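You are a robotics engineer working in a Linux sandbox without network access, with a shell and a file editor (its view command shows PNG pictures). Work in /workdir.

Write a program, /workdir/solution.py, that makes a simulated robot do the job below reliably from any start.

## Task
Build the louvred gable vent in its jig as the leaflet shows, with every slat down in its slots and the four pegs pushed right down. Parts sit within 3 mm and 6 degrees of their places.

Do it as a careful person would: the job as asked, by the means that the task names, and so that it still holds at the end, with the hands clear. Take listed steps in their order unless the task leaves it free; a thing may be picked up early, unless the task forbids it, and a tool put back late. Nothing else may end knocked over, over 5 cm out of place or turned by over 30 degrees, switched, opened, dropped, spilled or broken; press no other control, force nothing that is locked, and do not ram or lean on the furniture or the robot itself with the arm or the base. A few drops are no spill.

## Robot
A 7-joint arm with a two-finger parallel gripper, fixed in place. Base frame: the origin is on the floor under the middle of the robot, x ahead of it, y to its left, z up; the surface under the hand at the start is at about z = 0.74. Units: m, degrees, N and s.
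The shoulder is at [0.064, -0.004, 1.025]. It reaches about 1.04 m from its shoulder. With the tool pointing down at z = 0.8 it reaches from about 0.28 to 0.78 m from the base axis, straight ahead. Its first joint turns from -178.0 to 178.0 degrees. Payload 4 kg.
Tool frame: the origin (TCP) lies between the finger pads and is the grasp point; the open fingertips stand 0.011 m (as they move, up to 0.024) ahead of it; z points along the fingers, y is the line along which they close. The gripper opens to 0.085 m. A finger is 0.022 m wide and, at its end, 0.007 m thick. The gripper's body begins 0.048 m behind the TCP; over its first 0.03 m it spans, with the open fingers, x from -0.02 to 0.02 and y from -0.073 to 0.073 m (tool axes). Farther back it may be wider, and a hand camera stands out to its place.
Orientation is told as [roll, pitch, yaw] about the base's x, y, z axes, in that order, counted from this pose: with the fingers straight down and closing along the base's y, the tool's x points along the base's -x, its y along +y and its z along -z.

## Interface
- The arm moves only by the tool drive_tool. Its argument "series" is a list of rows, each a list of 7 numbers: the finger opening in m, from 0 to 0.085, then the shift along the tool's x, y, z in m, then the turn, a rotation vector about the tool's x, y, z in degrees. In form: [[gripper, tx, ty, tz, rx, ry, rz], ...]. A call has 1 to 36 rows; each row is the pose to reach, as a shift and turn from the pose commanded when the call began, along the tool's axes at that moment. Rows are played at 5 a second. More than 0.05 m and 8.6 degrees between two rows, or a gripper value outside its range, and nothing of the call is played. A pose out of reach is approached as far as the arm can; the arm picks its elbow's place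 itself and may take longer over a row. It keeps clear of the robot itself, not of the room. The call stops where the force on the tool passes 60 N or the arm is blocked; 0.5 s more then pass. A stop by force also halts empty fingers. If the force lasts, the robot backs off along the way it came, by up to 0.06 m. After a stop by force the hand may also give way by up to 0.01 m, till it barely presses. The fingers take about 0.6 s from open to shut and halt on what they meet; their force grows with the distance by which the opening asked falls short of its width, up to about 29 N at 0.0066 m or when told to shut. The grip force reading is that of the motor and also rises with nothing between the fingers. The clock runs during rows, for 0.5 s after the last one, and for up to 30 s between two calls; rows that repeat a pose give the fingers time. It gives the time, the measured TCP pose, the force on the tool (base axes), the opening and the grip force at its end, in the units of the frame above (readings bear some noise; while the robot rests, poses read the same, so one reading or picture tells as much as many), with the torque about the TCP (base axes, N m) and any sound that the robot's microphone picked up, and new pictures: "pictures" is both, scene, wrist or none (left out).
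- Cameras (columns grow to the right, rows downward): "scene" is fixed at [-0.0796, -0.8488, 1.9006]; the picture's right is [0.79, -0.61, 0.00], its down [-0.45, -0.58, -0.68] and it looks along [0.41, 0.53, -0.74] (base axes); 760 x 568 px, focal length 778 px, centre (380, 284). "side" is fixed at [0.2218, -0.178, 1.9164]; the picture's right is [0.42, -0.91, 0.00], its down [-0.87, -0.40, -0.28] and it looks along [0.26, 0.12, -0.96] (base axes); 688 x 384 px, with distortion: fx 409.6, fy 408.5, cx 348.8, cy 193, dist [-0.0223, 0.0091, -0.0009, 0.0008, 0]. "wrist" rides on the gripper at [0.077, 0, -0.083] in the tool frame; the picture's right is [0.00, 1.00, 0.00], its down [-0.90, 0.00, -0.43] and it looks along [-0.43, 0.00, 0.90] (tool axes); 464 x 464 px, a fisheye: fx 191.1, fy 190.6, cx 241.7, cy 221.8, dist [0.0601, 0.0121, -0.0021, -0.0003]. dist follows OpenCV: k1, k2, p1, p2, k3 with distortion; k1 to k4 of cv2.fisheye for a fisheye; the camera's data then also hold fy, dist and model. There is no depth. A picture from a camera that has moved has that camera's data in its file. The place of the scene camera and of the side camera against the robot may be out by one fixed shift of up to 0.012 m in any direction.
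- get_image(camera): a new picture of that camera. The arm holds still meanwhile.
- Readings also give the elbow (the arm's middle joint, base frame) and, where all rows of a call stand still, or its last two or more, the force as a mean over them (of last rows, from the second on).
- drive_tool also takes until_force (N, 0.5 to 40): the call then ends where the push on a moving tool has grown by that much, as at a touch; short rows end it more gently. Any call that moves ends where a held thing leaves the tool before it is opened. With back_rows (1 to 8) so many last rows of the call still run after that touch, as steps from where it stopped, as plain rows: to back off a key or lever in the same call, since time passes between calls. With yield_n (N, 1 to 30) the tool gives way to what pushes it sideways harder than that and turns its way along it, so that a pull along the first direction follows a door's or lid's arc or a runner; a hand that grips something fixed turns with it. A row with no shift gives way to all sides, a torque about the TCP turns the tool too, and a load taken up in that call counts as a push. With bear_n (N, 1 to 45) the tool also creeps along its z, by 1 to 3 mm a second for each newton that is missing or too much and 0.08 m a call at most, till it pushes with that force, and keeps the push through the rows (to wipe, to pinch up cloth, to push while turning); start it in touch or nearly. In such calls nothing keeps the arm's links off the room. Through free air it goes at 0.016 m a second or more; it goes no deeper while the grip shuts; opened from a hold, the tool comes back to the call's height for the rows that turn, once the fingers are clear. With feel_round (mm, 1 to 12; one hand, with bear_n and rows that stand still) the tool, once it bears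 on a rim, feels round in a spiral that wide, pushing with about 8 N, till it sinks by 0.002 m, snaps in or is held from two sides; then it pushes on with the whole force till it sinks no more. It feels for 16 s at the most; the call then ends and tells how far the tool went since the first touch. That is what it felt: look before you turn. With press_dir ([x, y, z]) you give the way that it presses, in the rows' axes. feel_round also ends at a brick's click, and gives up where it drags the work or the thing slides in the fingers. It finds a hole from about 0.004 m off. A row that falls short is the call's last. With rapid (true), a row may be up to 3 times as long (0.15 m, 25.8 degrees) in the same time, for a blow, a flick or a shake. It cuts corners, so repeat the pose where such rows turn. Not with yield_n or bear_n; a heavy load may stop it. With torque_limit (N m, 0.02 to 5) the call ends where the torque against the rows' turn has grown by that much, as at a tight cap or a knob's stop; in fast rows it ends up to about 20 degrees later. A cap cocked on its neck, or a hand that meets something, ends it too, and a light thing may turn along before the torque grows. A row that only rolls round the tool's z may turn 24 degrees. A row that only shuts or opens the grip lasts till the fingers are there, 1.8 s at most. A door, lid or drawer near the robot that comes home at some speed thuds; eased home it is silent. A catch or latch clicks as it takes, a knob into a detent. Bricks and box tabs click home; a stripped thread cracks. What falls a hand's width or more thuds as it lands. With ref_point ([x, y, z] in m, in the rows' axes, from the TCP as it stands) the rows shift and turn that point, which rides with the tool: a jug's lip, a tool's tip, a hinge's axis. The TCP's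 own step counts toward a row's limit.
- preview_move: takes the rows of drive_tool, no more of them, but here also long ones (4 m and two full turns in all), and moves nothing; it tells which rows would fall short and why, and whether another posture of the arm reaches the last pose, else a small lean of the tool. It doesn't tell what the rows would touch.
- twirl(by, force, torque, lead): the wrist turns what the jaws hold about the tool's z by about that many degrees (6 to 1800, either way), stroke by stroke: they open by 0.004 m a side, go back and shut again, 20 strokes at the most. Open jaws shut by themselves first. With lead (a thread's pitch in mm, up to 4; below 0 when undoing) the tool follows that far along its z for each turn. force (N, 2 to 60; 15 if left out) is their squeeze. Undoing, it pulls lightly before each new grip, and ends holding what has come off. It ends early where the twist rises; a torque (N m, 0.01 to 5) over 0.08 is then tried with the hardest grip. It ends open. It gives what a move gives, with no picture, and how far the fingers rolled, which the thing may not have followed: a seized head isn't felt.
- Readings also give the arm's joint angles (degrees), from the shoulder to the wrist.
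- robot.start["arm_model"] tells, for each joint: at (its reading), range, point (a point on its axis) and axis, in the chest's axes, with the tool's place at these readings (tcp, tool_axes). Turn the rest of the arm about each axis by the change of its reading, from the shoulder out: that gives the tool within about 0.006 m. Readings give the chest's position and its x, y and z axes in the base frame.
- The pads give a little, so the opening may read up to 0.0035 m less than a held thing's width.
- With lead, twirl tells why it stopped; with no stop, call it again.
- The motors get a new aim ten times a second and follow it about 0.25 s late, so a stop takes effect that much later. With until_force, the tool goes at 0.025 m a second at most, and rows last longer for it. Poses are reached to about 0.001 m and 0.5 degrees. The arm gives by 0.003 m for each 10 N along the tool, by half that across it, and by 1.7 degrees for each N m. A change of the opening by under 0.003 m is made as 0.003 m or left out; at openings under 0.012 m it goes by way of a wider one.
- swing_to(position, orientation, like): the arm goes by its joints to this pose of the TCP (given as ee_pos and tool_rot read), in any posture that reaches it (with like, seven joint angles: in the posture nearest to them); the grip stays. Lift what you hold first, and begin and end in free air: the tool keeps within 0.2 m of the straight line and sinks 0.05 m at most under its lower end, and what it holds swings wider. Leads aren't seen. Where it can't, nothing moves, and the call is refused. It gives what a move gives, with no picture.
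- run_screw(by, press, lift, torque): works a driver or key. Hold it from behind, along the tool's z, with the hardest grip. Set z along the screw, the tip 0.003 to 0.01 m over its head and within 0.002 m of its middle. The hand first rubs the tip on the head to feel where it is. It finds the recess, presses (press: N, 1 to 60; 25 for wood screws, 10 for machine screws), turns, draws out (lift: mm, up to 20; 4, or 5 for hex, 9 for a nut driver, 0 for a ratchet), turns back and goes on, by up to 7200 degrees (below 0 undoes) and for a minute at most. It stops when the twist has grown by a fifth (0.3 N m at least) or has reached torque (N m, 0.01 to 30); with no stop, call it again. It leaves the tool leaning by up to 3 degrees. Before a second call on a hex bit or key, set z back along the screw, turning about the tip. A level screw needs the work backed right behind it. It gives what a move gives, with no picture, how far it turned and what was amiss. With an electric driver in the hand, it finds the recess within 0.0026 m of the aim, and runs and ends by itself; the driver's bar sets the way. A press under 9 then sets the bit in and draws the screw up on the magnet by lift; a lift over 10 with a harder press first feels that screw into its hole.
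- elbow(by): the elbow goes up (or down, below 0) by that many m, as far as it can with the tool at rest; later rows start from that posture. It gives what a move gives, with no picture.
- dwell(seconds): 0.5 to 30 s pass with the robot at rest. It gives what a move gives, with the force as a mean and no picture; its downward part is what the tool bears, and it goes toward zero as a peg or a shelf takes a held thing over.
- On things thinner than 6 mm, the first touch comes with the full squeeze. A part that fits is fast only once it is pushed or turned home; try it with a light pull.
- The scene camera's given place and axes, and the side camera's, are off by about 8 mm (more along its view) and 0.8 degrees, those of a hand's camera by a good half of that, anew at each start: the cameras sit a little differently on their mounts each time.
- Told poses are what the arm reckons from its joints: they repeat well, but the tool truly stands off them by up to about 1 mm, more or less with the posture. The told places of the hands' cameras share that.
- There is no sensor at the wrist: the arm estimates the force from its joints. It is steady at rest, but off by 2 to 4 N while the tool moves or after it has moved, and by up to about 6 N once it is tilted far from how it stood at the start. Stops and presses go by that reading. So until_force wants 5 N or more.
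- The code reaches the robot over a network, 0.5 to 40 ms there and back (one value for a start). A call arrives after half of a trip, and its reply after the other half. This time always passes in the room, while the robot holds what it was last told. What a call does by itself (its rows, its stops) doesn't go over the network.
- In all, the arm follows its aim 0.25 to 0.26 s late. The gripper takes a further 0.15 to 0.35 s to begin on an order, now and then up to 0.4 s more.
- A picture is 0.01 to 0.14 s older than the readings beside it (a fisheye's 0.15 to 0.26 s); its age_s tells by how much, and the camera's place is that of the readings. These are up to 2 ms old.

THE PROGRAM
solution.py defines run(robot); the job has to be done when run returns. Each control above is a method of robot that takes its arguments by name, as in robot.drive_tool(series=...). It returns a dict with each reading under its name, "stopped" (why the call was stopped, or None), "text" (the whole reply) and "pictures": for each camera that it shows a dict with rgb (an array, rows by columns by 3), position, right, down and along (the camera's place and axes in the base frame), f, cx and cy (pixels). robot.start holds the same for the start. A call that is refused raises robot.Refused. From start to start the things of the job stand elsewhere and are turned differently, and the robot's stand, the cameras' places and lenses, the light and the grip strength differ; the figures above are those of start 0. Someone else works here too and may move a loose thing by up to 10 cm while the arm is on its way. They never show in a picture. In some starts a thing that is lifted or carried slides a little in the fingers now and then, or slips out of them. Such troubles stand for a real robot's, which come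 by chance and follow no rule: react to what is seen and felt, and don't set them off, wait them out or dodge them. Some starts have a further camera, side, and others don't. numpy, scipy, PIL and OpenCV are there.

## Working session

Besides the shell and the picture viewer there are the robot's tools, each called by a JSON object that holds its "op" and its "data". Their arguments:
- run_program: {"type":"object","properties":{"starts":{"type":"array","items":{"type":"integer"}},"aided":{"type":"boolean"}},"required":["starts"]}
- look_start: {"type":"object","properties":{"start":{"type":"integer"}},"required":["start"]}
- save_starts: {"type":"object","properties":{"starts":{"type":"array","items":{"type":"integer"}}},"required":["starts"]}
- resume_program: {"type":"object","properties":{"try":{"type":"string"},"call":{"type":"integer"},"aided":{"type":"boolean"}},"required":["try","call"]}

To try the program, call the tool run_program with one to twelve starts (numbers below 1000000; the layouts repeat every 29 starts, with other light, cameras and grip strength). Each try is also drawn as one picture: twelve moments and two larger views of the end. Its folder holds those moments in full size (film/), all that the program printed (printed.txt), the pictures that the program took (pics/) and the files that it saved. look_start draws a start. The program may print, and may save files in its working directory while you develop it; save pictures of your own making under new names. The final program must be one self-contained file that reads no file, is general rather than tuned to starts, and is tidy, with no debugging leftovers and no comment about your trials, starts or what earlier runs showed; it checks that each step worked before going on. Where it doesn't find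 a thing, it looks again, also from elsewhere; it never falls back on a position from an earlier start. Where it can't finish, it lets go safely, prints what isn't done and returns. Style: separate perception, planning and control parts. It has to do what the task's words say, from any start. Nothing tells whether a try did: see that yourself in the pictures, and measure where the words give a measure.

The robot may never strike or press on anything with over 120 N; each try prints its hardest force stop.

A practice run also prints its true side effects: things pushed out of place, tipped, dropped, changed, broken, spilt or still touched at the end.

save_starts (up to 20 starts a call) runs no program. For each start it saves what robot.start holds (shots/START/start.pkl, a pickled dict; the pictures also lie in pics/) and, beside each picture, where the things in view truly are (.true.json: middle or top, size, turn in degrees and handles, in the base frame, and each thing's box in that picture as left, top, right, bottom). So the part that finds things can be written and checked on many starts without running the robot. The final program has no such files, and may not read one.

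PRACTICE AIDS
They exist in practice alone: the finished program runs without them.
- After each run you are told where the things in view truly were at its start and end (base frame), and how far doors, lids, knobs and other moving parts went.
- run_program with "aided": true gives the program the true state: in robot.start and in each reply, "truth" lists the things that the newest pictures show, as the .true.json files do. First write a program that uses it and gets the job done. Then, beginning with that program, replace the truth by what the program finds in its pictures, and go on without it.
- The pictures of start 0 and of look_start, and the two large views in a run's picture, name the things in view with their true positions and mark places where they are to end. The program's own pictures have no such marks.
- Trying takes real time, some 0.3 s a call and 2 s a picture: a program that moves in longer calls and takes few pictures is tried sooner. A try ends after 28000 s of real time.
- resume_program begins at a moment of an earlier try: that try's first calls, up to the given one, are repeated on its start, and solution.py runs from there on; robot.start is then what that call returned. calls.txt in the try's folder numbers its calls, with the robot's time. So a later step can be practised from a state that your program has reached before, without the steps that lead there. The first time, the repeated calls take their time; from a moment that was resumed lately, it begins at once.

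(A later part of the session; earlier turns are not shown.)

```bash
cd /workdir; cat src/50_job.py
```

```text
class Scout:
    """Takes the hand over the table, and keeps the bench up to date from what its camera sees."""

    # Places of the camera in the jig's frame: (x, y, z, bearing) for the jig, (x, y) for the kit.
    JIG_SPOTS = ((0.1, -0.03, 0.27, 0), (0, -0.06, 0.3, 90), (-0.1, -0.03, 0.27, 180),
                 (-0.13, 0, 0.21, 165), (0, 0.03, 0.21, 90), (0.13, 0, 0.21, 15))
    KIT_SPOTS = (((0.3, -0.1), (0.55, -0.05), (0.33, 0.08), (0, -0.2), (-0.3, -0.12), (-0.3, 0.08), (-0.5, 0.03)),
                 ((-0.5, -0.15), (-0.4, 0), (-0.15, -0.2), (0.15, -0.2), (0.42, 0), (0.5, -0.2), (0.55, 0.1)))

    def __init__(self, arm, bench):
        self.arm, self.bench = arm, bench
        self.fresh = []     # bodies that the last look around has borne out

    def travel(self, goal, load=None):
        arm = self.arm
        poses = route(arm.kinematics, arm.aim, goal, arm.opening, load, self.bench.bodies())
        if poses is None:
            raise Trouble("there is no free way for the arm")
        if not arm.follow(poses):
            raise Trouble("the arm was stopped on its way")

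    def view_from(self, position, bearing=None):
        """A list with the view from about a position, or else from higher up; empty if the arm can't get there."""
        for rise in 0, 0.1, 0.2:
            pose = plan_view(self.arm.kinematics, np.add(position, rise * Z), bearing)
            if pose is not None and clearance(hand_at(pose, WIDE), self.bench.bodies()) >= 0.02:
                self.travel(pose)
                self.arm.set_grip(WIDE)
                return [self.arm.look()]
        return []

    def survey_jig(self):
        """Looks round the arm till it finds the jig; gives the views taken."""
        arm, views = self.arm, []
        axis = arm.kinematics.shoulder * [1, 1, 0]
        for azimuth in (25, -25, 75, -75, 125, -125, -50, 0, 50):
            position = axis + apply(turn(azimuth * Z), (0.56, 0, TABLE_Z + 0.43))
            if not views:
                arm.swing(viewpoint(position, azimuth))
            views += self.view_from(position)
            arm.eye.balance(views)
            frame = find_jig(views[-2:], axis + apply(turn(azimuth * Z), 0.3 * X), 0.75) if len(views) > 1 else None
            if frame is not None:
                close = [view for *spot, bearing in self.JIG_SPOTS
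                         for view in self.view_from(apply(frame, spot), heading(frame[:3, 0]) + bearing)]
                if self.bench.find_jig(views, close, frame, arm.eye):
                    return views + close
        raise Trouble("the jig is not to be seen")

    def survey_kit(self, views):
        """Looks all over the table for what is missing."""
        jig = self.bench.jig
        for spots, needed in zip(self.KIT_SPOTS, (0.45, 0.38)):
            views = views + [view for spot in spots for view in self.view_from(apply(jig.pose, (*spot, 0.3)))]
            self.bench.search(views, jig.centre, 0.8, needed)
            if not self.bench.missing:
                break

    def look_around(self, doubted):
        """Checks a doubted body and the things about it, and looks for any that have gone."""
        middle, before = doubted.centre, self.bench.bodies()
        views = [view for x, y in ((0.08, 0), (0, 0.08), (-0.08, 0), (0, -0.08))
                 for view in self.view_from((middle[0] + x, middle[1] + y, TABLE_Z + 0.24))]
        if views:
            self.bench.review(views, doubted)
            self.bench.search(views, middle, 0.35, 0.55)
        if self.bench.missing:
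            self.survey_kit(views)
        self.fresh = self.bench.near(doubted) + [body for body in self.bench.loose if body not in before]

    def confirm(self, views, body):
        if not self.bench.confirm(views, body) and body not in self.fresh:
            raise Trouble("it is not where it was")

    def inspect(self, part, bearing=None):
        """Makes sure from above that a low part, or its holder, still is in its place; gives the views."""
        if part.highest > TABLE_Z + 0.14:
            return []
        views = self.view_from((*part.centre[:2], part.highest + 0.17), bearing)
        self.confirm(views, part.holder or part)
        return views


class Builder:
    """Surveys the table, then takes the parts one by one and seats them."""

    def __init__(self, robot):
        self.arm, self.bench = Arm(robot), Bench()
        self.scout, self.kinematics = Scout(self.arm, self.bench), self.arm.kinematics
        self.held = self.origin = self.grasp = None     # the part in the hand, as it lay, and how it is held
        self.goal = None                                # the told tool pose at which it would be in its seat
        self.doubt = None                               # a body that may have moved, with others near it
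        self.step = "finding the kit"

    def build(self):
        self.scout.survey_kit(self.scout.survey_jig())
        for seat in seats(self.bench):
            self.step = seat.label
            self.install(seat)

    def install(self, seat):
        """Brings a part into a seat, by as many moves as that takes; after a trouble it takes stock."""
        self.scout.fresh = []
        for _ in range(12):
            try:
                self.take_stock()
                if self.work_towards(seat):
                    return
                reason = "no part can be brought there"
            except Trouble as trouble:
                reason = str(trouble)
        raise Trouble(reason)

    def work_towards(self, seat):
        """Makes the best move towards filling a seat; tells whether it is filled."""
        plan = next(filter(None, plans_for(self.kinematics, self.bench, seat)), None)
        if plan is None:
            self.doubt = (self.bench.parts(seat.shape) + [self.bench.jig])[0]
        elif isinstance(plan, Push):
            self.push(plan.part, plan.opening, plan.start, plan.way)
        elif plan.seat is not seat:
            self.take(plan.part, plan.grasp, seat)
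            self.park(plan.seat, plan.grasp.seated)
        else:
            self.take(plan.part, plan.grasp, seat)
            self.put(seat, plan.grasp.seated, plan.grasp.short)
            self.check(seat)
            return True
        return False

    def take_stock(self):
        """Empties the hand, and finds out where things are after a trouble."""
        if self.held and self.arm.holding:
            self.park(Parking(self.origin))
            self.doubt = self.origin
        if self.held:
            self.held, self.doubt = None, Body(self.held.shape, self.arm.pose @ self.held.pose)
            self.bench.stray(self.origin, self.doubt.pose, False)
        if self.doubt is not None:
            self.scout.look_around(self.doubt)
            self.doubt = None

    def push(self, part, opening, start, way):
        """Shifts a part a way along the table with the fingertips."""
        arm, planned = self.arm, part.centre.copy()
        self.doubt = part
        self.scout.inspect(part)
        start = shift(*(part.centre - planned)[:2]) @ start
        arm.set_grip(opening)
        self.scout.travel(raised(start, 0.05))
        if arm.follow([start], step=0.005, until_force=8):
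            arm.follow([shift(*way) @ start], step=0.005, until_force=15)
            gone = max(distance_between(arm.pose, start) - PUSH_GAP, 0)
            part.pose = shift(*gone * unit(way)) @ part.pose
            arm.follow([shift(*-PUSH_GAP * unit(way)) @ arm.aim], step=0.005)
        arm.follow([raised(arm.aim, 0.04)], step=0.01)

    def take(self, part, grasp, seat):
        """Takes a part and lifts it off."""
        arm, bench, hold = self.arm, self.bench, grasp.hold
        self.doubt = part
        views = self.scout.inspect(part, heading((part.pose @ grasp.taken @ hold.pose)[:3, 0]))
        part.tried.append(part.pose @ grasp.taken @ hold.pose)
        arm.set_grip(grasp.opening)
        self.scout.travel(hold.clear_of(part.pose @ grasp.taken))
        self.scout.confirm(views + [arm.look()], part)
        above, goal = hold.clear_of(part.pose @ grasp.taken), part.pose @ grasp.taken @ hold.pose
        arm.follow([blend(above, goal, 0.2), goal], step=0.005, until_force=8)
        if distance_between(arm.pose, goal) < 0.003:
            arm.set_grip(0.0)
        if not -0.004 < arm.opening - hold.width < 0.002:
            arm.set_grip(grasp.opening)
            arm.follow([above], step=0.01)
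            raise Trouble("the fingers missed it")
        view = arm.look()
        bench.pick(part)
        part.pose = part.pose @ grasp.taken
        self.held, self.origin, self.grasp, self.doubt = in_hand(view, part, hold.pose, bench.bodies()), part, grasp, None
        arm.holding = arm.opening
        lift = (seat.travel + 0.01) * seat.up if distance_between(part.pose, seat.pose) < 0.03 else 0.03 * Z
        if not arm.follow([shift(*lift) @ arm.aim], step=0.01, until_force=20):
            raise Trouble("it is stuck")

    def aim(self, seat, spin):
        """Looks at the held part and its seat, and works out afresh the goal of the tool."""
        view = self.arm.look()
        if self.held.shape not in SMALL:
            locate_held(view, self.held, self.bench.bodies())
            if self.grasp.hold.bite(self.held) < 0.005 and not isinstance(seat, Parking):
                raise Trouble("it has slid too far in the fingers")
        self.bench.sight(view, self.held, PINCHED)
        self.goal = seat.pose @ spin @ inverse(self.held.pose) @ inverse(view.slack)

    def put(self, seat, spin, short):
        """Puts the held part in a seat, lets go, and draws the hand off."""
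        arm = self.arm
        self.goal = seat.pose @ spin @ inverse(self.held.pose)
        self.scout.travel(seat.backed_out(self.goal, seat.travel + 0.025), self.held)
        self.aim(seat, spin)
        for _ in range(4):
            arm.follow([seat.backed_out(self.goal, seat.travel + (0.016 if seat.shape in SMALL else 0.008))], step=0.01)
            self.aim(seat, spin)
            try:
                if self.enter(seat, spin) and self.lower(seat, short):
                    break
            except Slipped:     # it may have dropped into its seat; the check will tell
                break
        else:
            arm.follow([seat.backed_out(self.goal, seat.travel + 0.025)], step=0.01)
            raise Trouble("it doesn't go in")
        arm.set_grip(self.grasp.hold.width + RELEASE)
        self.held = None
        arm.follow([arm.aim @ shift(*self.grasp.hold.out)], step=0.01)

    def park(self, parking, spin=UPRIGHT):
        self.put(parking, spin, 0.0)
        self.bench.stray(parking.body, parking.pose, True)

    def height(self, seat, points=((0, 0, 0),)):
        """How far short of the goal the tool is, or the highest of some points that ride with it."""
        return float(np.max((apply(self.arm.pose, points) - apply(self.goal, points)) @ seat.up))

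    def work_in(self, seat, start):
        """Shakes the held part a little way in from a height; tells whether it went."""
        self.arm.play(wiggle(seat, self.goal, start, start - 0.004), touching=True)
        return self.height(seat) < start - 0.0015

    def enter(self, seat, spin):
        """Works the held part past the lips of its seat; tells whether both its ends got past."""
        for lip in seat.lips:
            free = self.arm.follow([seat.backed_out(self.goal, lip - 0.001)], step=0.003, until_force=8, touching=True)
            if not self.work_in(seat, (lip if free else self.height(seat)) - 0.001):
                return False
            if seat.shape not in SMALL:     # an end that catches only swivels it in the fingers, unfelt
                self.aim(seat, spin)
                if self.height(seat, apply(self.held.pose, seat.shape.corners)) > lip - 0.0005:
                    return False
        return True

    def lower(self, seat, short):
        """Works the held part down as far as it goes, or till it is short by some way; tells whether it may be let go."""
        for _ in range(3):
            self.arm.follow([seat.backed_out(self.goal, short or -0.012)], step=0.0025, until_force=10, touching=True)
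            height = self.height(seat)
            if height < max(short + 0.002, min(seat.secure, 0.016)) or not self.work_in(seat, height - 0.001):
                break
        return self.height(seat) < seat.secure

    def press(self, seat):
        """Pushes a part home with the shut fingertips; tells how far it then stands out."""
        arm = self.arm
        top = plan_press(self.kinematics, seat, self.bench.bodies(), arm.aim)
        if top is None:
            raise Trouble("it can't be pushed home")
        arm.set_grip(0.0)
        self.scout.travel(seat.backed_out(top, seat.secure + 0.005))
        for force in (22 if seat.shape is PEG else 10, 35):
            arm.follow([seat.backed_out(top, -0.015)], step=0.002, until_force=force, touching=True)
            height = float((arm.pose - top)[:3, 3] @ seat.up)
            arm.follow([seat.backed_out(top, max(height, 0) + 0.02)], step=0.01)
            if height < 0.002:
                break
        return height

    def check(self, seat):
        """Makes sure that the part just put in is home: by touch if it is small, else by sight."""
        part = Body(seat.shape, seat.pose, LEANING)
        if seat.shape in SMALL:
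            part.pose = seat.backed_out(seat.pose, self.press(seat))
            there = (part.pose - seat.pose)[:3, 3] @ seat.up > -0.004
        else:
            there = self.bench.sight(self.arm.look(), part, RELEASED) > 0.6
        if there and distance_between(part.pose, seat.pose) < 0.0025 and angle_between(part.pose, seat.pose) < 1.5:
            self.bench.seated.append(Body(seat.shape, seat.pose))
            return
        self.doubt = part
        self.bench.stray(part, part.pose, there)
        raise Trouble("it doesn't sit in its place")

    def stand_clear(self):
        """Puts back whatever is in the hand, and lifts the hand off the work."""
        arm = self.arm
        with contextlib.suppress(Trouble):
            if arm.holding:
                self.park(Parking(self.origin))
        with contextlib.suppress(Trouble):
            if arm.holding:
                arm.follow([raised(arm.aim, TABLE_Z - arm.aim[2, 3])], step=0.005, until_force=8, touching=True)
                arm.set_grip(self.grasp.hold.width + RELEASE)
        arm.follow([raised(arm.aim, 0.1)])


def run(robot):
    builder = Builder(robot)
    try:
        builder.build()
    except (Trouble, robot.Refused) as trouble:
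        print(f"Not done: {builder.step} and all steps after it, because {trouble}.")
    builder.stand_clear()
```

```bash
cd /workdir; cat src/20_perception.py
```

```text
# ----------------------------------------------------------------------------------------------
# Perception
# ----------------------------------------------------------------------------------------------

FIELD_RADIUS = 224      # of the fisheye's picture, in pixels
FIELD_ROWS = 336        # below this row the picture shows only the hand
TONE = 1.6              # edges lie truest in pictures raised to this power
PROFILE = np.arange(-12, 12.01, 0.5)


def hidden_by(boxes, points, eye):
    """Which points some box hides from the eye; all in the boxes' frame."""
    rays = eye - points
    rays[np.abs(rays) < 1e-9] = 1e-9
    near = (boxes[:, None, 0] + 0.0006 - points) / rays
    far = (boxes[:, None, 1] - 0.0006 - points) / rays
    enter, leave = np.minimum(near, far).max(axis=2), np.maximum(near, far).min(axis=2)
    return ((enter < leave) & (leave > 0) & (enter < 1)).any(axis=0)


class Eye:
    """The wrist camera's true place on its mount and its colour cast; shared by all its pictures."""

    def __init__(self):
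        self.pose, self.cast = CAMERA_MOUNT.copy(), np.zeros(3)

    def balance(self, views):
        """Takes the cast from the table, the coolest large surface in the views."""
        logs = np.vstack([view.logs[view.area > 0] for view in views])
        logs = logs[(logs[:, 1] > np.median(logs[:, 1])) & (logs.max(axis=1) < np.log(250))]
        warmth = logs[:, 0] - logs[:, 2]
        cool = logs[warmth < np.percentile(warmth, 30)]
        self.cast = np.median(cool - cool[:, 1:2], axis=0)


class View:
    """A picture of the wrist camera, with the pose from which it was taken."""

    def __init__(self, picture, opening, eye):
        self.rgb, self.opening, self.eye = picture["rgb"][:FIELD_ROWS].copy(), opening, eye
        self.focal = np.array([picture["f"], picture["fy"]])
        self.middle = np.array([picture["cx"], picture["cy"]])
        self.distortion = np.asarray(picture["dist"])
        told = pose_from_axes(*(picture[key] for key in ("position", "right", "down", "along")))
        self.told_tool = told @ inverse(CAMERA_MOUNT)
        self.slack = np.eye(4)      # true tool pose against the told one
        self.toned = (255 * (self.rgb / 255.0) ** TONE).astype(np.float32)
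        self.logs = np.log(cv2.GaussianBlur(self.rgb.astype(np.float32), (0, 0), 0.7) + 10)
        self.area = self.open_area()

    @property
    def tool(self):
        return self.told_tool @ self.slack

    @property
    def camera(self):
        return self.tool @ self.eye.pose

    def pose_of(self, body):
        return self.tool @ body.pose if body.held else body.pose

    def pixels(self, points, camera=None):
        local = apply(inverse(self.camera if camera is None else camera), points)
        radius = np.hypot(local[..., 0], local[..., 1]) + 1e-12
        angle = np.minimum(np.arctan2(radius, local[..., 2]), 1.5)
        scale = angle * np.polyval([*self.distortion[::-1], 1], angle ** 2) / radius
        return self.middle + self.focal * local[..., :2] * scale[..., None]

    def open_area(self):
        """A mask of the pixels that show the room rather than the hand or the lens's rim."""
        mask = np.zeros(self.rgb.shape[:2], np.uint8)
        cv2.circle(mask, tuple(int(v) for v in self.middle), FIELD_RADIUS, 1, -1)
        mask[:3] = mask[-3:] = mask[:, :3] = mask[:, -3:] = 0
        steps = np.array(list(itertools.product((0, 0.5, 1), repeat=3)))
        for low, high in np.array(hand_boxes(self.opening)[:-1]) * MM:
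            low = np.maximum(low, (-1, -1, -0.085))
            points = self.pixels(low + steps * (high - low), self.eye.pose)
            hull = cv2.convexHull(np.round(points).astype(np.int32))
            cv2.fillConvexPoly(mask, hull, 0)
        return cv2.erode(mask, np.ones((5, 5), np.uint8))

    def colours(self):
        """How much each pixel looks like wood of any kind, like red and like dark brown wood: 0 to 1."""
        red, green, blue = np.moveaxis(self.logs - self.eye.cast, -1, 0)
        glare = np.interp(self.logs[..., 0], np.log([225, 260]), (0, 0.1))
        hue = (red - 1.35 * green + 0.35 * blue) / np.maximum(1 - 10 * np.exp(-green), 0.5)
        levels = {"wood": red - blue + glare - 0.1, "red": red - green + glare - 0.24}
        levels["brown"] = np.min([levels["wood"], hue - 0.13, 0.4 * (np.log(160) - green)], axis=0)
        return {name: np.clip(level / 0.1, 0, 1).astype(np.float32) for name, level in levels.items()}

    def silhouette(self, bodies):
        mask = np.zeros(self.area.shape, np.uint8)
        for body in bodies:
            for corners in self.pixels(apply(self.pose_of(body), body.shape.pieces)):
                cv2.fillConvexPoly(mask, cv2.convexHull(np.round(corners).astype(np.int32)), 1)
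        return mask

    def cells(self, pixels):
        """The rows and columns of the picture that are nearest to some pixels."""
        return tuple(np.clip(np.round(pixels[..., 1 - k]), 0, self.area.shape[k] - 1).astype(int) for k in (0, 1))

    def look_up(self, image, pixels, method=cv2.INTER_LINEAR):
        grid = pixels.astype(np.float32)
        if grid.ndim == 2:
            return self.look_up(image, grid[:, None], method)[:, 0] if len(grid) else image[:0, 0]
        return cv2.remap(image, grid[..., 0], grid[..., 1], method)

    def edge_peaks(self, pixels, normals):
        """Offsets along the normals at which edges show, and their strengths from 0 to 1."""
        line = pixels[:, None] + PROFILE[:, None] * normals[:, None]
        aside = normals[:, None, ::-1] * [-0.8, 0.8]
        profile = sum(self.look_up(self.toned, line + k * aside, cv2.INTER_CUBIC) for k in (-1, 0, 1)) / 3
        slope = np.linalg.norm(profile[:, 2:] - profile[:, :-2], axis=2)
        before, here, after = slope[:, :-2], slope[:, 1:-1], slope[:, 2:]
        offsets = PROFILE[2:-2] + 0.25 * (before - after) / np.minimum(before - 2 * here + after, -1e-6)
        grain = 1.0 + 0.22 * np.sqrt(np.maximum(profile[:, 2:-2].mean(axis=2), 0))
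        excess = np.maximum(here / grain - 1, 0) * ((here > before) & (here >= after))
        return offsets, excess / (excess + 3)


class Sighting:
    """The edge samples of a body that a view can show, and where they fall in it."""

    def __init__(self, view, body, others, reach):
        pose, eye = view.pose_of(body), view.camera[:3, 3]
        local_eye = apply(inverse(pose), eye)
        rows = body.shape.samples_from(local_eye)
        rays = unit(local_eye - rows[:, :3])
        facing = np.maximum(np.sum(rays * rows[:, 6:9], axis=1), np.sum(rays * rows[:, 9:12], axis=1))
        rows = rows[(facing > 0.12) & (np.linalg.norm(local_eye - rows[:, :3], axis=1) < reach)]
        points = apply(pose, rows[:, :3])
        keep = view.look_up(view.area, view.pixels(points), cv2.INTER_NEAREST) > 0
        for other in others:
            if keep.any() and lies_between(view.pose_of(other), other.shape, points[keep], eye):
                back = inverse(view.pose_of(other))
                keep[keep] = ~hidden_by(other.shape.boxes, apply(back, points[keep]), apply(back, eye))
        self.body, self.rows, self.points = body, rows[keep], points[keep]
        self.pixels = view.pixels(self.points)
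        step = view.pixels(self.points + MM * self.rows[:, 3:6] @ pose[:3, :3].T) - self.pixels
        self.normals = unit(step)[:, ::-1] * [-1, 1]
        self.weights = np.minimum(1, np.linalg.norm(step, axis=1))
        self.crowded = np.zeros(len(self.points), bool)

    def match(self, view, window):
        """Offsets of the likeliest edges within about a window of pixels, and their strengths."""
        if not len(self.pixels):
            return np.zeros(0), np.zeros(0)
        offsets, strengths = view.edge_peaks(self.pixels, self.normals)
        chances = strengths * np.exp(-0.5 * (offsets / window) ** 2)
        best = np.arange(len(chances)), chances.argmax(axis=1)
        return offsets[best], strengths[best] * (chances[best] > 1e-3)


def lies_between(pose, shape, points, eye):
    """A quick test whether a shape can stand between some points and the eye at all."""
    corners = apply(pose, shape.corners)
    low, high = corners.min(axis=0), corners.max(axis=0)
    if eye[2] > high[2] > points[:, 2].min():
        share = np.maximum(high[2] - points[:, 2:], 0) / np.maximum(eye[2] - points[:, 2:], 1e-6)
        span = np.vstack([points, points + share * (eye - points)])
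    else:
        span = np.vstack([points, eye])
    return bool((span.min(axis=0) < high).all() and (span.max(axis=0) > low).all()
                and points[:, 2].min() < high[2])


def mark_crowded(sightings):
    """Marks samples with a parallel edge so near in the picture that the two run together."""
    pixels, normals, points = (np.vstack([getattr(s, key) for s in sightings])
                               for key in ("pixels", "normals", "points"))
    edges = np.concatenate([s.rows[:, 12] + 1000 * k for k, s in enumerate(sightings)])
    a, b = cKDTree(pixels).query_pairs(4.0, output_type="ndarray").T
    gap = np.abs(np.sum((pixels[a] - pixels[b]) * normals[a], axis=1))
    close = ((edges[a] != edges[b]) & (np.abs(np.sum(normals[a] * normals[b], axis=1)) > 0.97)
             & (gap < 3) & (gap > 0.25))
    crowded = np.zeros(len(pixels), bool)
    crowded[a[close]] = crowded[b[close]] = True
    for sighting, marks in zip(sightings, np.split(crowded, np.cumsum([len(s.pixels) for s in sightings]))):
        sighting.crowded = marks


class Unknown:
    """A pose that a fit may change, by a shift and a turn about a pivot in its parent's frame."""

    def __init__(self, owner, spread, attribute="pose", pivot=None, expected=None):
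        self.owner, self.attribute = owner, attribute
        self.expected = getattr(owner, attribute).copy() if expected is None else expected
        self.pivot = self.expected[:3, 3].copy() if pivot is None else np.asarray(pivot, float)
        self.stiffness = 1 / np.square(spread)

    def change(self):
        """The shift and turn that lead from the expected pose to the present one."""
        motion = getattr(self.owner, self.attribute) @ inverse(self.expected)
        return np.r_[apply(motion, self.pivot) - self.pivot, rotation_vector(motion)]

    def step(self, twist):
        motion = shift(*twist[:3]) @ turn_about(twist[3:], self.pivot)
        setattr(self.owner, self.attribute, motion @ getattr(self.owner, self.attribute))

    def jacobian(self, parent, points, gradients):
        """Pixel offsets per unit of twist, for points that ride with this pose."""
        local, pull = apply(inverse(parent), points), gradients @ parent[:3, :3]
        return np.hstack([pull, np.radians(np.cross(local - self.pivot, pull))])


def fit(views, unknowns, shown, others=(), windows=(4, 3, 2, 1.5, 1, 0.8), reach=0.6):
    """Moves the unknown poses till the edges of the shown bodies lie on edges in the views."""
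    slots = {id(u.owner): (slice(6 * k, 6 * k + 6), u) for k, u in enumerate(unknowns)}
    everything = list(shown) + [body for body in others if body not in shown]
    for window in windows:
        stiffness = np.concatenate([u.stiffness for u in unknowns])
        matrix = np.diag(stiffness)
        vector = -stiffness * np.concatenate([u.change() for u in unknowns])
        for view in views:
            sightings = [Sighting(view, body, everything, reach) for body in shown]
            mark_crowded(sightings)
            for seen in sightings:
                offsets, strengths = seen.match(view, window)
                weights = strengths * seen.weights / (1 + (offsets / (0.6 * window)) ** 2)
                weights *= np.where(seen.crowded, 0.5 if window > 1.5 else 0.05, 1) * 4 / window ** 2
                gradients = np.column_stack([
                    np.sum((view.pixels(seen.points + 1e-4 * axis) - seen.pixels) * seen.normals, axis=1)
                    for axis in (X, Y, Z)]) / 1e-4
                movers = [(seen.body, view.tool if seen.body.held else np.eye(4), 1), (view.eye, view.tool, -1)]
                if not seen.body.held:
                    movers.append((view, view.told_tool, -1))
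                jacobian = np.zeros((len(offsets), len(vector)))
                for owner, parent, sign in movers:
                    if id(owner) in slots:
                        columns, unknown = slots[id(owner)]
                        jacobian[:, columns] = sign * unknown.jacobian(parent, seen.points, gradients)
                matrix += jacobian.T @ (jacobian * weights[:, None])
                vector += jacobian.T @ (weights * offsets)
        for unknown, twist in zip(unknowns, np.linalg.solve(matrix, vector).reshape(-1, 6)):
            unknown.step(twist)
    return np.sqrt(np.diag(np.linalg.inv(matrix))).reshape(-1, 6)


def slack_of(view, spread=0.0003):
    """The small error of the told tool pose in one view, as an unknown."""
    return Unknown(view, [spread] * 3 + [spread * 150] * 3, "slack", (0, 0, 0), np.eye(4))


def edge_support(views, body, others=(), reach=0.6, within=1.0):
    """How well edges in the views bear out a body, both along and across its length: 0 to 1."""
    found, sought = np.zeros(2), np.zeros(2)
    length = np.argmax(body.shape.size)
    for view in views:
        seen = Sighting(view, body, [body, *others], reach)
        offsets, strengths = seen.match(view, within)
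        upward = view.pose_of(body)[2, :3]
        on_top = np.maximum(seen.rows[:, 6:9] @ upward, seen.rows[:, 9:12] @ upward) > 0.5
        weights = seen.weights * np.where(on_top, 1, 0.3)
        across = (np.abs(seen.rows[:, 3 + length]) < 0.9).astype(int)
        hits = np.minimum(1, 2.5 * strengths) * (np.abs(offsets) < within)
        found += np.bincount(across, weights * hits, 2)
        sought += np.bincount(across, weights, 2)
    return float(np.sqrt(np.prod((found + 0.6) / (sought + 2))))


def colour_support(views, body, others=(), colour=None):
    """How well a body's colour, or another, fills its outline in the views, and ends there: 0 to 1."""
    found, sought = np.zeros(2), np.zeros(2)
    for view in views:
        inside, level = view.silhouette([body]), view.colours[colour or body.shape.colour]
        near, far = (cv2.dilate(inside, np.ones((size, size), np.uint8)) for size in (3, 9))
        around = (far > near) & (cv2.dilate(view.silhouette(others), np.ones((3, 3), np.uint8)) == 0)
        for k, (mask, value) in enumerate(((inside > 0, level), (around, 1 - level))):
            mask &= view.area > 0
            found[k] += value[mask].sum()
            sought[k] += mask.sum()
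    fill, rim = (found + [0, 10]) / (sought + [30, 10])
    return float(fill * (1 + rim) / 2)


def overlap(views, bodies, colour):
    """Pixels of a colour within the outline of some bodies, less those of other colours."""
    total = 0.0
    for view in views:
        levels = view.colours[colour][(view.silhouette(bodies) & view.area) > 0]
        total += 2 * levels.sum() - len(levels)
    return total


def climb(score, steps, halvings=3):
    """The numbers, starting from zeros, at which a score is highest; by steps that shrink."""
    steps = np.diag(np.asarray(steps, float))
    place = np.zeros(len(steps))
    best = score(place)
    for _ in range(halvings + 1):
        for _ in range(6):
            before = best
            for step in np.vstack([steps, -steps]):
                value = score(place + step)
                if value > best:
                    best, place = value, place + step
            if best == before:
                break
        steps /= 2
    score(place)
    return place


class PlaneMap:
    """Edges and one colour of several views, laid over each other on a level plane."""

    def __init__(self, views, colour, height, middle, radius, cell):
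        self.middle, self.cell = np.asarray(middle[:2]), cell
        steps = np.arange(-int(radius / cell), int(radius / cell) + 1) * cell
        xs, ys = np.meshgrid(steps + middle[0], steps + middle[1])
        points = np.stack([xs, ys, np.full_like(xs, height)], axis=-1)
        total, weight = np.zeros(xs.shape + (3,), np.float32), np.full(xs.shape, 1e-6, np.float32)
        for view in views:
            pixels = view.pixels(points)
            rays = points - view.camera[:3, 3]
            lengths = np.linalg.norm(rays, axis=-1)
            share = view.look_up(view.area, pixels, cv2.INTER_NEAREST) * (rays[..., 2] / lengths ** 2) ** 4
            logs = view.look_up(view.logs, pixels)
            dx, dy = (cv2.Sobel(logs, cv2.CV_32F, *order) / 8 for order in ((1, 0), (0, 1)))
            stretch = np.sum(dx * dx - dy * dy, axis=-1), np.sum(2 * dx * dy, axis=-1)
            size = np.hypot(*stretch) + 1e-9
            slope = np.sqrt(size) * lengths / (view.focal[0] * cell)
            strength = slope / (slope + 0.1) / size
            layers = stretch[0] * strength, stretch[1] * strength, view.look_up(view.colours[colour], pixels)
            total += np.stack(layers, -1) * share[..., None]
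            weight += share
        self.layers = total / weight[..., None]

    def rectangles(self, length, width, count):
        """The likeliest places (x, y, heading) of a rectangle of the map's colour."""
        size = len(self.layers)
        long, wide = length / self.cell, width / self.cell
        best, best_angle = np.zeros((size, size), np.float32), np.zeros((size, size), np.float32)
        for angle in np.linspace(0, 180, int(long * 0.8), endpoint=False):
            double = np.radians(2 * angle)
            ends = self.layers[..., 0] * np.cos(double) + self.layers[..., 1] * np.sin(double)
            spin = cv2.getRotationMatrix2D(((size - 1) / 2,) * 2, angle, 1)
            ends, fill = (cv2.warpAffine(layer.astype(np.float32), spin, (size, size))
                          for layer in (ends, self.layers[..., 2]))
            score = cv2.blur(fill, (odd(long - 2), odd(wide - 2))) ** 4
            for layer, dx, dy in ((cv2.blur(-ends, (odd(long - 2), 1)), 0, wide / 2),
                                  (cv2.blur(ends, (1, odd(wide - 2))), long / 2, 0),
                                  (1.2 - cv2.blur(fill, (3, odd(wide - 2))), long / 2 + 2.5, 0)):
                layer = np.sqrt(np.maximum(layer, 0.02))
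                for sign in (-1, 1):
                    score *= cv2.warpAffine(layer, np.float32([[1, 0, sign * dx], [0, 1, sign * dy]]), (size, size))
            score = cv2.warpAffine(score, spin, (size, size), flags=cv2.INTER_LINEAR | cv2.WARP_INVERSE_MAP)
            best_angle[score > best] = angle
            best = np.maximum(best, score)
        rows, columns = np.nonzero((best == cv2.dilate(best, np.ones((7, 7), np.uint8))) & (best > 0.002))
        order = np.argsort(-best[rows, columns])[:count]
        return [(*(self.middle + (np.array([c, r]) - (size - 1) / 2) * self.cell), float(best_angle[r, c]))
                for r, c in zip(rows[order], columns[order])]


class EdgeField:
    """How far each pixel of a view is from an edge that no known body accounts for, by direction."""

    def __init__(self, view, known):
        def keys(x, y, doubled):
            return np.column_stack([x, y, 3 * np.cos(doubled), 3 * np.sin(doubled)])

        smooth = cv2.GaussianBlur(view.rgb, (0, 0), 0.8)
        dx, dy = (cv2.Sobel(smooth, cv2.CV_32F, *order) for order in ((1, 0), (0, 1)))
        drawings = view.silhouette([body for body in known if body.shape is LEAFLET])
        rows, columns = np.nonzero(cv2.Canny(smooth, 12, 24, L2gradient=True) & (view.area > drawings))
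        doubled = np.angle(np.sum((dx + 1j * dy) ** 2, axis=-1))[rows, columns]
        explained = [keys(*seen.pixels.T, 2 * np.arctan2(seen.normals[:, 1], seen.normals[:, 0]))
                     for seen in (Sighting(view, body, known, 0.6) for body in known)]
        strange = cKDTree(np.vstack(explained)).query(keys(columns, rows, doubled))[0] > 2.6
        self.view, self.distances = view, np.ones((12, *view.area.shape), np.float32)
        for k, layer in enumerate(self.distances):
            along = strange & (np.cos(doubled - k * np.pi / 6) < -0.8)
            layer[rows[along], columns[along]] = 0
            layer[:] = cv2.distanceTransform(layer.astype(np.uint8), cv2.DIST_L2, 3)

    def hits(self, shape, poses, tolerance):
        """For many poses of a shape: how many of its marks lie on such edges, and how many are in view."""
        view, spins, places = self.view, poses[:, :3, :3], poses[:, :3, 3]
        eyes = np.einsum("nji,nj->ni", spins, view.camera[:3, 3] - places)
        points, tangents, weights = shape.marks_from(eyes, spins[:, 2])
        pixels, ahead = (view.pixels(local @ spins.transpose(0, 2, 1) + places[:, None])
                         for local in (points, points + MM * tangents))
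        steps, cells = ahead - pixels, view.cells(pixels)
        layers = np.round(np.arctan2(steps[..., 1], steps[..., 0]) * 12 / np.pi).astype(int) % 12
        weights = weights * view.area[cells] * np.minimum(1, np.linalg.norm(steps, axis=-1))
        return np.sum([weights / (1 + (self.distances[(layers, *cells)] / tolerance) ** 2), weights], axis=2)


def odd(number):
    return max(1, int(number) // 2 * 2 + 1)
```

```bash
cd /workdir; cat src/25_finding.py
```

```text
def views_of(views, bodies, count):
    """The views in which some bodies show largest."""
    sizes = [int((view.silhouette(bodies) & view.area).sum()) for view in views]
    return [views[k] for k in np.argsort(sizes)[::-1][:count] if sizes[k] > 100]


def credit(views, bodies, others):
    """How well the views bear out a group of bodies, by edges and by colour: 0 to 1."""
    edges = np.mean([edge_support(views, body, [*bodies, *others]) for body in bodies])
    darkness = colour_support(views, bodies[0], others, "brown") / 0.55 if bodies[0].shape is PEG else 1
    return float(edges * colour_support(views, bodies[0], [*bodies[1:], *others]) * min(1, darkness))


def settle(views, group, frame, others, play=0.0):
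    """A group of bodies fitted to the views from a rough frame, as (credit, bodies); others may give by some play."""
    bodies = placed(group, frame)
    fit(views, [Unknown(body, body.freedom) for body in bodies], bodies, others, (3, 2, 1.5, 1))
    bodies[0].holder = group[0].holder
    room = play + clearance(bodies[0], [other for other in others if other is not group[0].holder], 0.01)
    return credit(views, bodies, others) * np.interp(room, (-0.005, -0.002), (0, 1)), bodies


def onto_colour(views, group, frame):
    """The frame nearby in which a group of bodies covers the most of its colour."""
    def moved(step):
        return frame @ shift(*step[:2]) @ turn(step[2] * Z)

    colour = group[0].shape.colour
    return moved(climb(lambda step: overlap(views, placed(group, moved(step)), colour), (0.008, 0.004, 2), 2))


def find_group(views, group, middle, radius, others, tries=6):
    """The likeliest place of a group of bodies on the table, as (credit, bodies)."""
    main, found = group[0], [(0.0, [])]
    size = np.ptp(apply(main.pose, main.shape.corners), axis=0)[:2]
    plan = PlaneMap(views, main.shape.colour, TABLE_Z + main.highest, middle, radius, min(0.004, size.min() / 5))
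    frames = [on_table(x, y, angle + 90 * (size[1] > size[0]))
              for x, y, angle in plan.rectangles(size.max(), size.min(), 5 * tries)]
    frames = [frame for frame in frames if clearance(placed(group, frame)[0], others, 0.01) > -0.005]
    turns = {SLAT_RACK: range(0, 360, 45), STRIP: [0], SLAT: [0]}.get(main.shape, [0, 180])
    for frame in frames[:tries]:
        near = views_of(views, placed(group, frame), 3)
        for angle in turns if near else ():
            start = frame @ turn(angle * Z)
            found += [settle(near, group, rough, others) for rough in (start, onto_colour(near, group, start))]
        if max(score for score, _ in found) > 0.7:
            break
    return max(found, key=lambda result: result[0])


class Relief:
    """A map of how high the table and some bodies reach about a place."""

    def __init__(self, bodies, place):
        self.middle, heights = place[:2, 3], np.full((600, 600), TABLE_Z, np.float32)
        pieces = [piece for body in bodies if body.shape is not LEAFLET
                  for piece in apply(body.pose, body.shape.pieces)]
        for piece in sorted(pieces, key=lambda corners: corners[:, 2].max()):
            cv2.fillConvexPoly(heights, cv2.convexHull(self.cells(piece)), piece[:, 2].max())
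        self.heights = cv2.erode(heights, np.ones((5, 5), np.uint8)).T

    def cells(self, points):
        return np.clip(np.round((points[..., :2] - self.middle) / 0.002) + 300, 0, 599).astype(np.int32)

    def room(self, shape, poses):
        """How far above the relief a shape is, in each of many poses."""
        spans = [np.linspace(-half, half, 7 if half == shape.high.max() else 2) for half in shape.high - 0.002]
        points = np.array(list(itertools.product(*spans))) @ poses[:, :3, :3].transpose(0, 2, 1) + poses[:, None, :3, 3]
        return np.min(points[..., 2] - 0.002 - self.heights[tuple(self.cells(points).T)].T, axis=1)


def landings(dice, shape, last, spread, count):
    """Random poses in which a part may come to rest after it has fallen from a pose."""
    leans = dice.normal(size=(2, count)) * (dice.random(count) < 0.6)
    yaw, pitch, roll = dice.uniform(-180, 180, count), 12 * leans[0], 25 * leans[1] + dice.choice([0, 90, -90], count)
    if shape is PEG:
        pitch, roll = pitch + dice.choice([0, 45, 90, 90], count), 0 * roll
    else:
        yaw = np.where(dice.random(count) < 0.2, yaw, dice.normal(heading(last[:3, 0]), 14, count))
    poses = np.tile(np.eye(4), (count, 1, 1))
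    poses[:, :3, :3] = Rotation.from_euler("ZYX", np.column_stack([yaw, pitch, roll]), degrees=True).as_matrix()
    poses[:, :2, 3] = dice.normal(last[:2, 3], spread, (count, 2))
    poses[:, 2, 3] = TABLE_Z + np.abs(poses[:, 2, :3]) @ shape.high + np.maximum(dice.normal(0, 0.03, count), 0)
    return poses


def on_colour(views, shape, poses):
    """Those of many poses in which the views show the shape's colour along its length; at least one."""
    axis, colour, wrong = np.argmax(shape.size), "brown" if shape is PEG else shape.colour, 0
    points = poses[:, None, :3, 3] + np.array([[-0.7], [0], [0.7]]) * shape.high[axis] * poses[:, None, :3, axis]
    for view in views:
        level = cv2.dilate(np.maximum(view.colours[colour], 1 - view.area), np.ones((5, 5), np.uint8))
        wrong = wrong + np.sum(1 - level[view.cells(view.pixels(points))], axis=1)
    return poses[wrong <= max(0.4 * len(views), wrong.min())]


def novelty(fields, shape, poses, tolerance):
    """For many poses of a shape, the share of its edges that show where no known body has one."""
    batches = np.array_split(poses, 1 + len(poses) // 1000)
    found, sought = np.hstack([sum(field.hits(shape, batch, tolerance) for field in fields) for batch in batches])
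    return found / (sought + 15)


def rough_poses(fields, part, spread, others):
    """A few distinct poses in which a fallen part would account for the strange edges in some views."""
    def rate(poses, tolerance):
        return novelty(fields, shape, poses, tolerance) * np.interp(relief.room(shape, poses), (-0.008, -0.001), (0, 1))

    shape, dice, views = part.shape, np.random.default_rng(0), [field.view for field in fields]
    relief = Relief([body for body in others if body is not part.holder], part.lost_at)
    poses = landings(dice, shape, part.lost_at, spread, int(spread * 2e6))
    poses[:, 2, 3] -= np.minimum(relief.room(shape, poses), 0)
    levers = np.maximum(np.hypot(np.roll(shape.high, 1), np.roll(shape.high, 2)), 0.03)
    scales = MM * np.r_[np.where(shape.size == shape.size.max(), 3, 1), 1 / levers]
    for keep, size in (1500, 4), (600, 3), (300, 2), (200, 1.5):
        poses = on_colour(views, shape, poses)
        poses = poses[np.argsort(-rate(poses, size))[:keep]]
        scores = rate(poses, size)
        for _ in range(30):
            steps = dice.normal(size=(len(poses), 6)) * scales * size * (dice.random((len(poses), 6)) < 0.5)
            motions = np.tile(np.eye(4), (len(poses), 1, 1))
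            motions[:, :3, :3], motions[:, :3, 3] = Rotation.from_rotvec(steps[:, 3:]).as_matrix(), steps[:, :3]
            tried = rate(poses @ motions, size)
            poses[tried > scores], scores = (poses @ motions)[tried > scores], np.maximum(scores, tried)
        poses = poses[np.argsort(-scores)]
    distinct = []
    for pose in poses:
        if all(cKDTree(apply(other, shape.corners)).query(apply(pose, shape.corners))[0].max() > 0.008
               for other in distinct):
            distinct.append(pose)
    return distinct[:8]


def lodged_poses(fields, standing):
    """The likeliest poses of a slat that has come to lean on one of those that stand in the rack."""
    poses = [slat.pose @ shift(along, side * 0.014, 0.014) @ turn(side * 36 * X)
             for slat in standing for side in (-1, 1) for along in np.arange(-0.04, 0.041, 0.004)]
    return [poses[k] for k in np.argsort(-novelty(fields, SLAT, np.array(poses), 2))[:3]] if poses else []


def laid_level(shape, pose, relief):
    """A body that rests square on the relief, as near to a pose as it can."""
    pose = pose @ turn(heading(pose[2]) * Z) if shape is PEG else pose
    axis = np.argmax(np.abs(pose[2, :3]))
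    pose = turn_about(np.degrees(np.cross(pose[:3, axis] * np.sign(pose[2, axis]), Z)), pose[:3, 3]) @ pose
    return Body(shape, shift(z=-relief.room(shape, pose[None])[0]) @ pose)


def find_fallen(views, part, spread, others):
    """A part that has come to rest anyhow about where it went missing, as (credit, bodies)."""
    def judged(rough, play=0.0):
        near = views_of(views, [rough], 4) or views
        score, (body,) = settle(near, [rough], UPRIGHT, others, play)
        share = novelty([field for field in fields if field.view in near], shape, body.pose[None], 1.5)[0]
        return score * np.interp(share, (0.2, 0.45), (0.4, 1)), [body]

    shape, relief, fields = part.shape, Relief(others, part.lost_at), [EdgeField(view, others) for view in views]
    standing = [body for body in others if body.holder and body.shape is shape is SLAT]
    found = [judged(Body(SLAT, pose, RELEASED), PLAY) for pose in lodged_poses(fields, standing)]
    flips = {FRONT_JAMB: HALF_TURNS, RAIL: HALF_TURNS[::2], PEG: HALF_TURNS[::2]}.get(shape, [UPRIGHT])
    for pose, flip in itertools.product(rough_poses(fields, part, spread, others), flips):
        leaning = Body(shape, pose @ flip, LEANING)
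        if part.holder and clearance(leaning, [part.holder]) < -0.002:
            leaning.holder = part.holder
        score, (leaning,) = judged(leaning)
        leaning.freedom = RELEASED
        found += [(0.9 * score, [leaning]), judged(laid_level(shape, leaning.pose, relief))]
    return max(found, key=lambda result: result[0])


def find_part(views, part, middle, radius, others):
    """A single part, as (credit, bodies): where it last stood, elsewhere on the table, or fallen anyhow."""
    near = views_of(views, [part], 4)
    found = [settle(near, [part], shift(*step * part.pose[:3, 0]), others) for step in (0, -0.007, 0.007)]
    if max(score for score, _ in found) < 0.65 and part.shape is not PEG:
        lying = resting(part.shape, ON_SIDE if part.shape is SLAT else UPRIGHT)
        found.append(find_group(views, [lying], middle, radius, others))
    if max(score for score, _ in found) < 0.8 and part.lost_at is not None:
        found.append(find_fallen(views, part, radius / 6, others))
    return max(found, key=lambda result: result[0])


def align_jig(views, frame, eye=None):
    """The jig and its jamb, moved from a rough frame onto their colours; with them the eye."""
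    def score(step):
        bodies[:] = placed(JIG_GROUP, frame @ shift(*step[:2]) @ turn(step[2] * Z))
        if eye:
            eye.pose = shift(*step[3:]) @ CAMERA_MOUNT
        return overlap(views, bodies, "wood") + overlap(views, bodies[1:], "red")

    bodies = []
    climb(score, (0.008, 0.008, 2) + (0.008,) * (3 if eye else 0))
    return bodies


def find_jig(views, middle, radius):
    """The rough frame of the jig, from the red jamb that stands on its board; or None."""
    best, found = 0.75, None
    for x, y, angle in PlaneMap(views, "red", TABLE_Z + 0.055, middle, radius, 0.004).rectangles(0.328, 0.024, 6):
        for frame in (on_table(x, y, angle + flip) @ shift(y=-JAMB_Y * MM) for flip in (0, 180)):
            near = views_of(views, placed(JIG_GROUP, frame), 2)
            jig, jamb = align_jig(near, frame)
            score = np.sqrt(colour_support(near, jig, [jamb]) * colour_support(near, jamb))
            if score > best:
                best, found = score, jig.pose
    return found


def calibrate(views, frame, eye):
    """Fits the jig, its jamb and the camera's place on the hand to views from several sides."""
    bodies = align_jig(views[:3], frame, eye)
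    unknowns = [Unknown(body, LYING) for body in bodies] + [Unknown(eye, MOUNTED, expected=CAMERA_MOUNT)]
    fit(views[:3], unknowns, bodies, windows=(5, 4, 3, 2, 1.5))
    fit(views, unknowns, bodies, windows=(3, 2, 1.5))
    fit(views, unknowns + [slack_of(view) for view in views], bodies, windows=(1.5, 1, 1, 0.8, 0.8))
    return bodies


def find_leaflet(views, jig):
    """The leaflet that leans behind the jig, from its outline."""
    rows = LEAFLET.samples[(LEAFLET.samples[:, 2] > 0) & (LEAFLET.samples[:, 5] == 0)][::3]
    sides = np.equal.outer(rows[:, 12], np.unique(rows[:, 12]))
    grid = list(itertools.product(np.arange(-0.2, 0.2, 0.012), np.arange(0.1, 0.28, 0.008)))
    poses = np.array([[jig.pose @ shift(x, y) @ turn(angle * Z) @ LEAFLET_LEAN for x, y in grid]
                      for angle in range(-18, 19, 2)])
    found, sought = np.zeros((2, *poses.shape[:2], sides.shape[1]))
    for view in views:
        grey = cv2.GaussianBlur(view.logs.mean(axis=2), (0, 0), 1.5)
        slopes = np.dstack([cv2.Sobel(grey, cv2.CV_32F, *order) / 8 for order in ((1, 0), (0, 1))])
        for k, batch in enumerate(poses):
            pixels, ahead = (view.pixels(np.einsum("nij,kj->nki", batch[:, :3, :3], local) + batch[:, None, :3, 3])
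                             for local in (rows[:, :3], rows[:, :3] + MM * rows[:, 3:6]))
            normals = unit(ahead - pixels)[..., ::-1] * [-1, 1]
            across = np.abs(np.sum(view.look_up(slopes, pixels) * normals, axis=-1))
            inside = view.look_up(view.area, pixels, cv2.INTER_NEAREST).astype(float)
            found[k] += (inside * across / (across + 0.02)) @ sides
            sought[k] += inside @ sides
    scores = np.prod(found / (sought + 2) + 0.1, axis=-1)
    return Body(LEAFLET, poses[np.unravel_index(scores.argmax(), scores.shape)])


def in_hand(view, part, hold, others):
    """A part that the fingers have just shut on, as a held body; the pads centre and square it."""
    error = inverse(view.tool) @ part.pose @ hold
    pose = shift(error[0, 3], 0, error[2, 3]) @ turn(rotation_vector(error)[1] * Y) @ inverse(hold)
    held = Body(part.shape, pose, held=True)
    if part.shape not in SMALL:
        fit([view], [Unknown(held, PINCHED)], [held], others, (3, 2, 1.5, 1, 1))
    return held


def locate_held(view, held, others):
    """Fits a held part, which may have slid down or swivelled between the pads."""
    def attempt(drop, pitch):
        start = shift(*-drop * view.tool[2, :3] * [1, 0, 1]) @ turn_about(pitch * Y, pad) @ held.pose
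        body = Body(held.shape, start, held=True)
        fit([view], [Unknown(body, SLIDDEN, pivot=pad)], [body], others, (4, 3, 2, 1.5, 1))
        return edge_support([view], body, others) - 2 * drop - abs(pitch) / 300, body.pose

    pad = (0, 0, fingertip(view.opening) - 0.008)
    starts = itertools.product((0, 0.006, 0.012, 0.018, 0.024), (0, -2, 2, -4.5, 4.5, -8, 8))
    held.pose = max((attempt(*start) for start in starts), key=lambda found: found[0])[1]


class Bench:
    """What is known about the things on the table."""

    SUPPORT = {SLAT_RACK: 0.6, PEG_BLOCK: 0.65, SLAT: 0.55, PEG: 0.4}   # needed for things with faint edges

    def __init__(self):
        self.jig = None
        self.fixtures, self.seated, self.loose = [], [], []
        self.missing = [placed(group, on_table(0, 0, 0)) for group in KIT]      # as they last stood
        self.vacated = []       # the parts that have been taken off the table, as they stood

    def bodies(self, *without):
        return [body for body in self.fixtures + self.seated + self.loose if body not in without]

    def parts(self, shape):
        return [body for body in self.loose if body.shape is shape]

    def is_table(self, point):
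        """Whether a point lies amid the places where things have stood, and so on the table."""
        corners = [apply(body.pose, body.shape.corners) for body in self.bodies() + self.vacated]
        hull = cv2.convexHull(np.vstack(corners)[:, :2].astype(np.float32))
        return cv2.pointPolygonTest(hull, (float(point[0]), float(point[1])), False) >= 0

    def near(self, doubted):
        """The loose bodies about a doubted one; of those in a holder, none but itself."""
        return [body for body in self.loose
                if body is doubted or not body.holder and np.linalg.norm((body.centre - doubted.centre)[:2]) < 0.15]

    def group_of(self, body):
        return [body] + [other for other in self.loose if other.holder is body]

    def pick(self, part):
        self.loose.remove(part)
        if not part.holder and not part.astray:
            self.vacated.append(Body(part.shape, part.pose))

    def stray(self, part, pose, there):
        """Takes in a part that has left the hand outside its seat; one that isn't there is to be looked for."""
        part.astray, part.lost_at = True, pose
        if there:
            self.loose.append(part)
        else:
            self.missing.append([part])

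    def find_jig(self, views, close, frame, eye):
        """Takes in the jig and the leaflet, if the close views bear the jig out."""
        jig, jamb = calibrate(close, frame, eye)
        if credit(close, [jig, jamb], []) > 0.55:
            self.jig, self.seated = jig, [jamb]
            self.fixtures = [jig, find_leaflet(views + close, jig)]
        return self.jig is not None

    def confirm(self, views, body):
        """Fits a loose body afresh; tells whether it still is where it was."""
        fitted = Body(body.shape, body.pose)
        fit(views, [Unknown(fitted, body.freedom)], [fitted], self.bodies(body), (3, 2, 1.5, 1, 1))
        needed = self.SUPPORT.get(body.shape, 0.6 if body.astray else 0.75)
        there = edge_support(views, fitted, self.bodies(body)) > needed
        if there:
            motion = fitted.pose @ inverse(body.pose)
            for member in self.group_of(body):
                member.pose = motion @ member.pose
        return there

    def review(self, views, doubted):
        """Counts the loose bodies about a doubted one as missing, unless the views bear them out."""
        for body in self.near(doubted):
            if body in self.loose and not self.confirm(views, body):
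                group, body.lost_at = self.group_of(body), body.pose
                self.loose = [other for other in self.loose if other not in group]
                self.missing.append(group)

    def search(self, views, middle, radius, needed):
        """Looks for all that is missing, and takes in what has the needed credit."""
        for group in list(self.missing):
            main = group[0]
            if main.shape in PARTS:
                score, bodies = find_part(views, main, middle, radius, self.bodies())
            else:
                score, bodies = find_group(views, placed(group, inverse(main.footing)), middle, radius, self.bodies())
            if score > needed:
                bodies[0].astray = main.astray
                for body in bodies[1:]:
                    body.holder = bodies[0]
                self.loose += bodies
                self.missing.remove(group)

    def sight(self, view, subject, spread):
        """Fits a held or released part together with the work in the jig; tells its support."""
        unknowns = [Unknown(subject, spread), slack_of(view, 0.0005)] + [Unknown(body, SEATED) for body in self.seated]
        fit([view], unknowns, [subject, self.jig, *self.seated], self.loose, (4, 3, 2, 1.5, 1, 1), 0.35)
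        return edge_support([view], subject, self.bodies())
```

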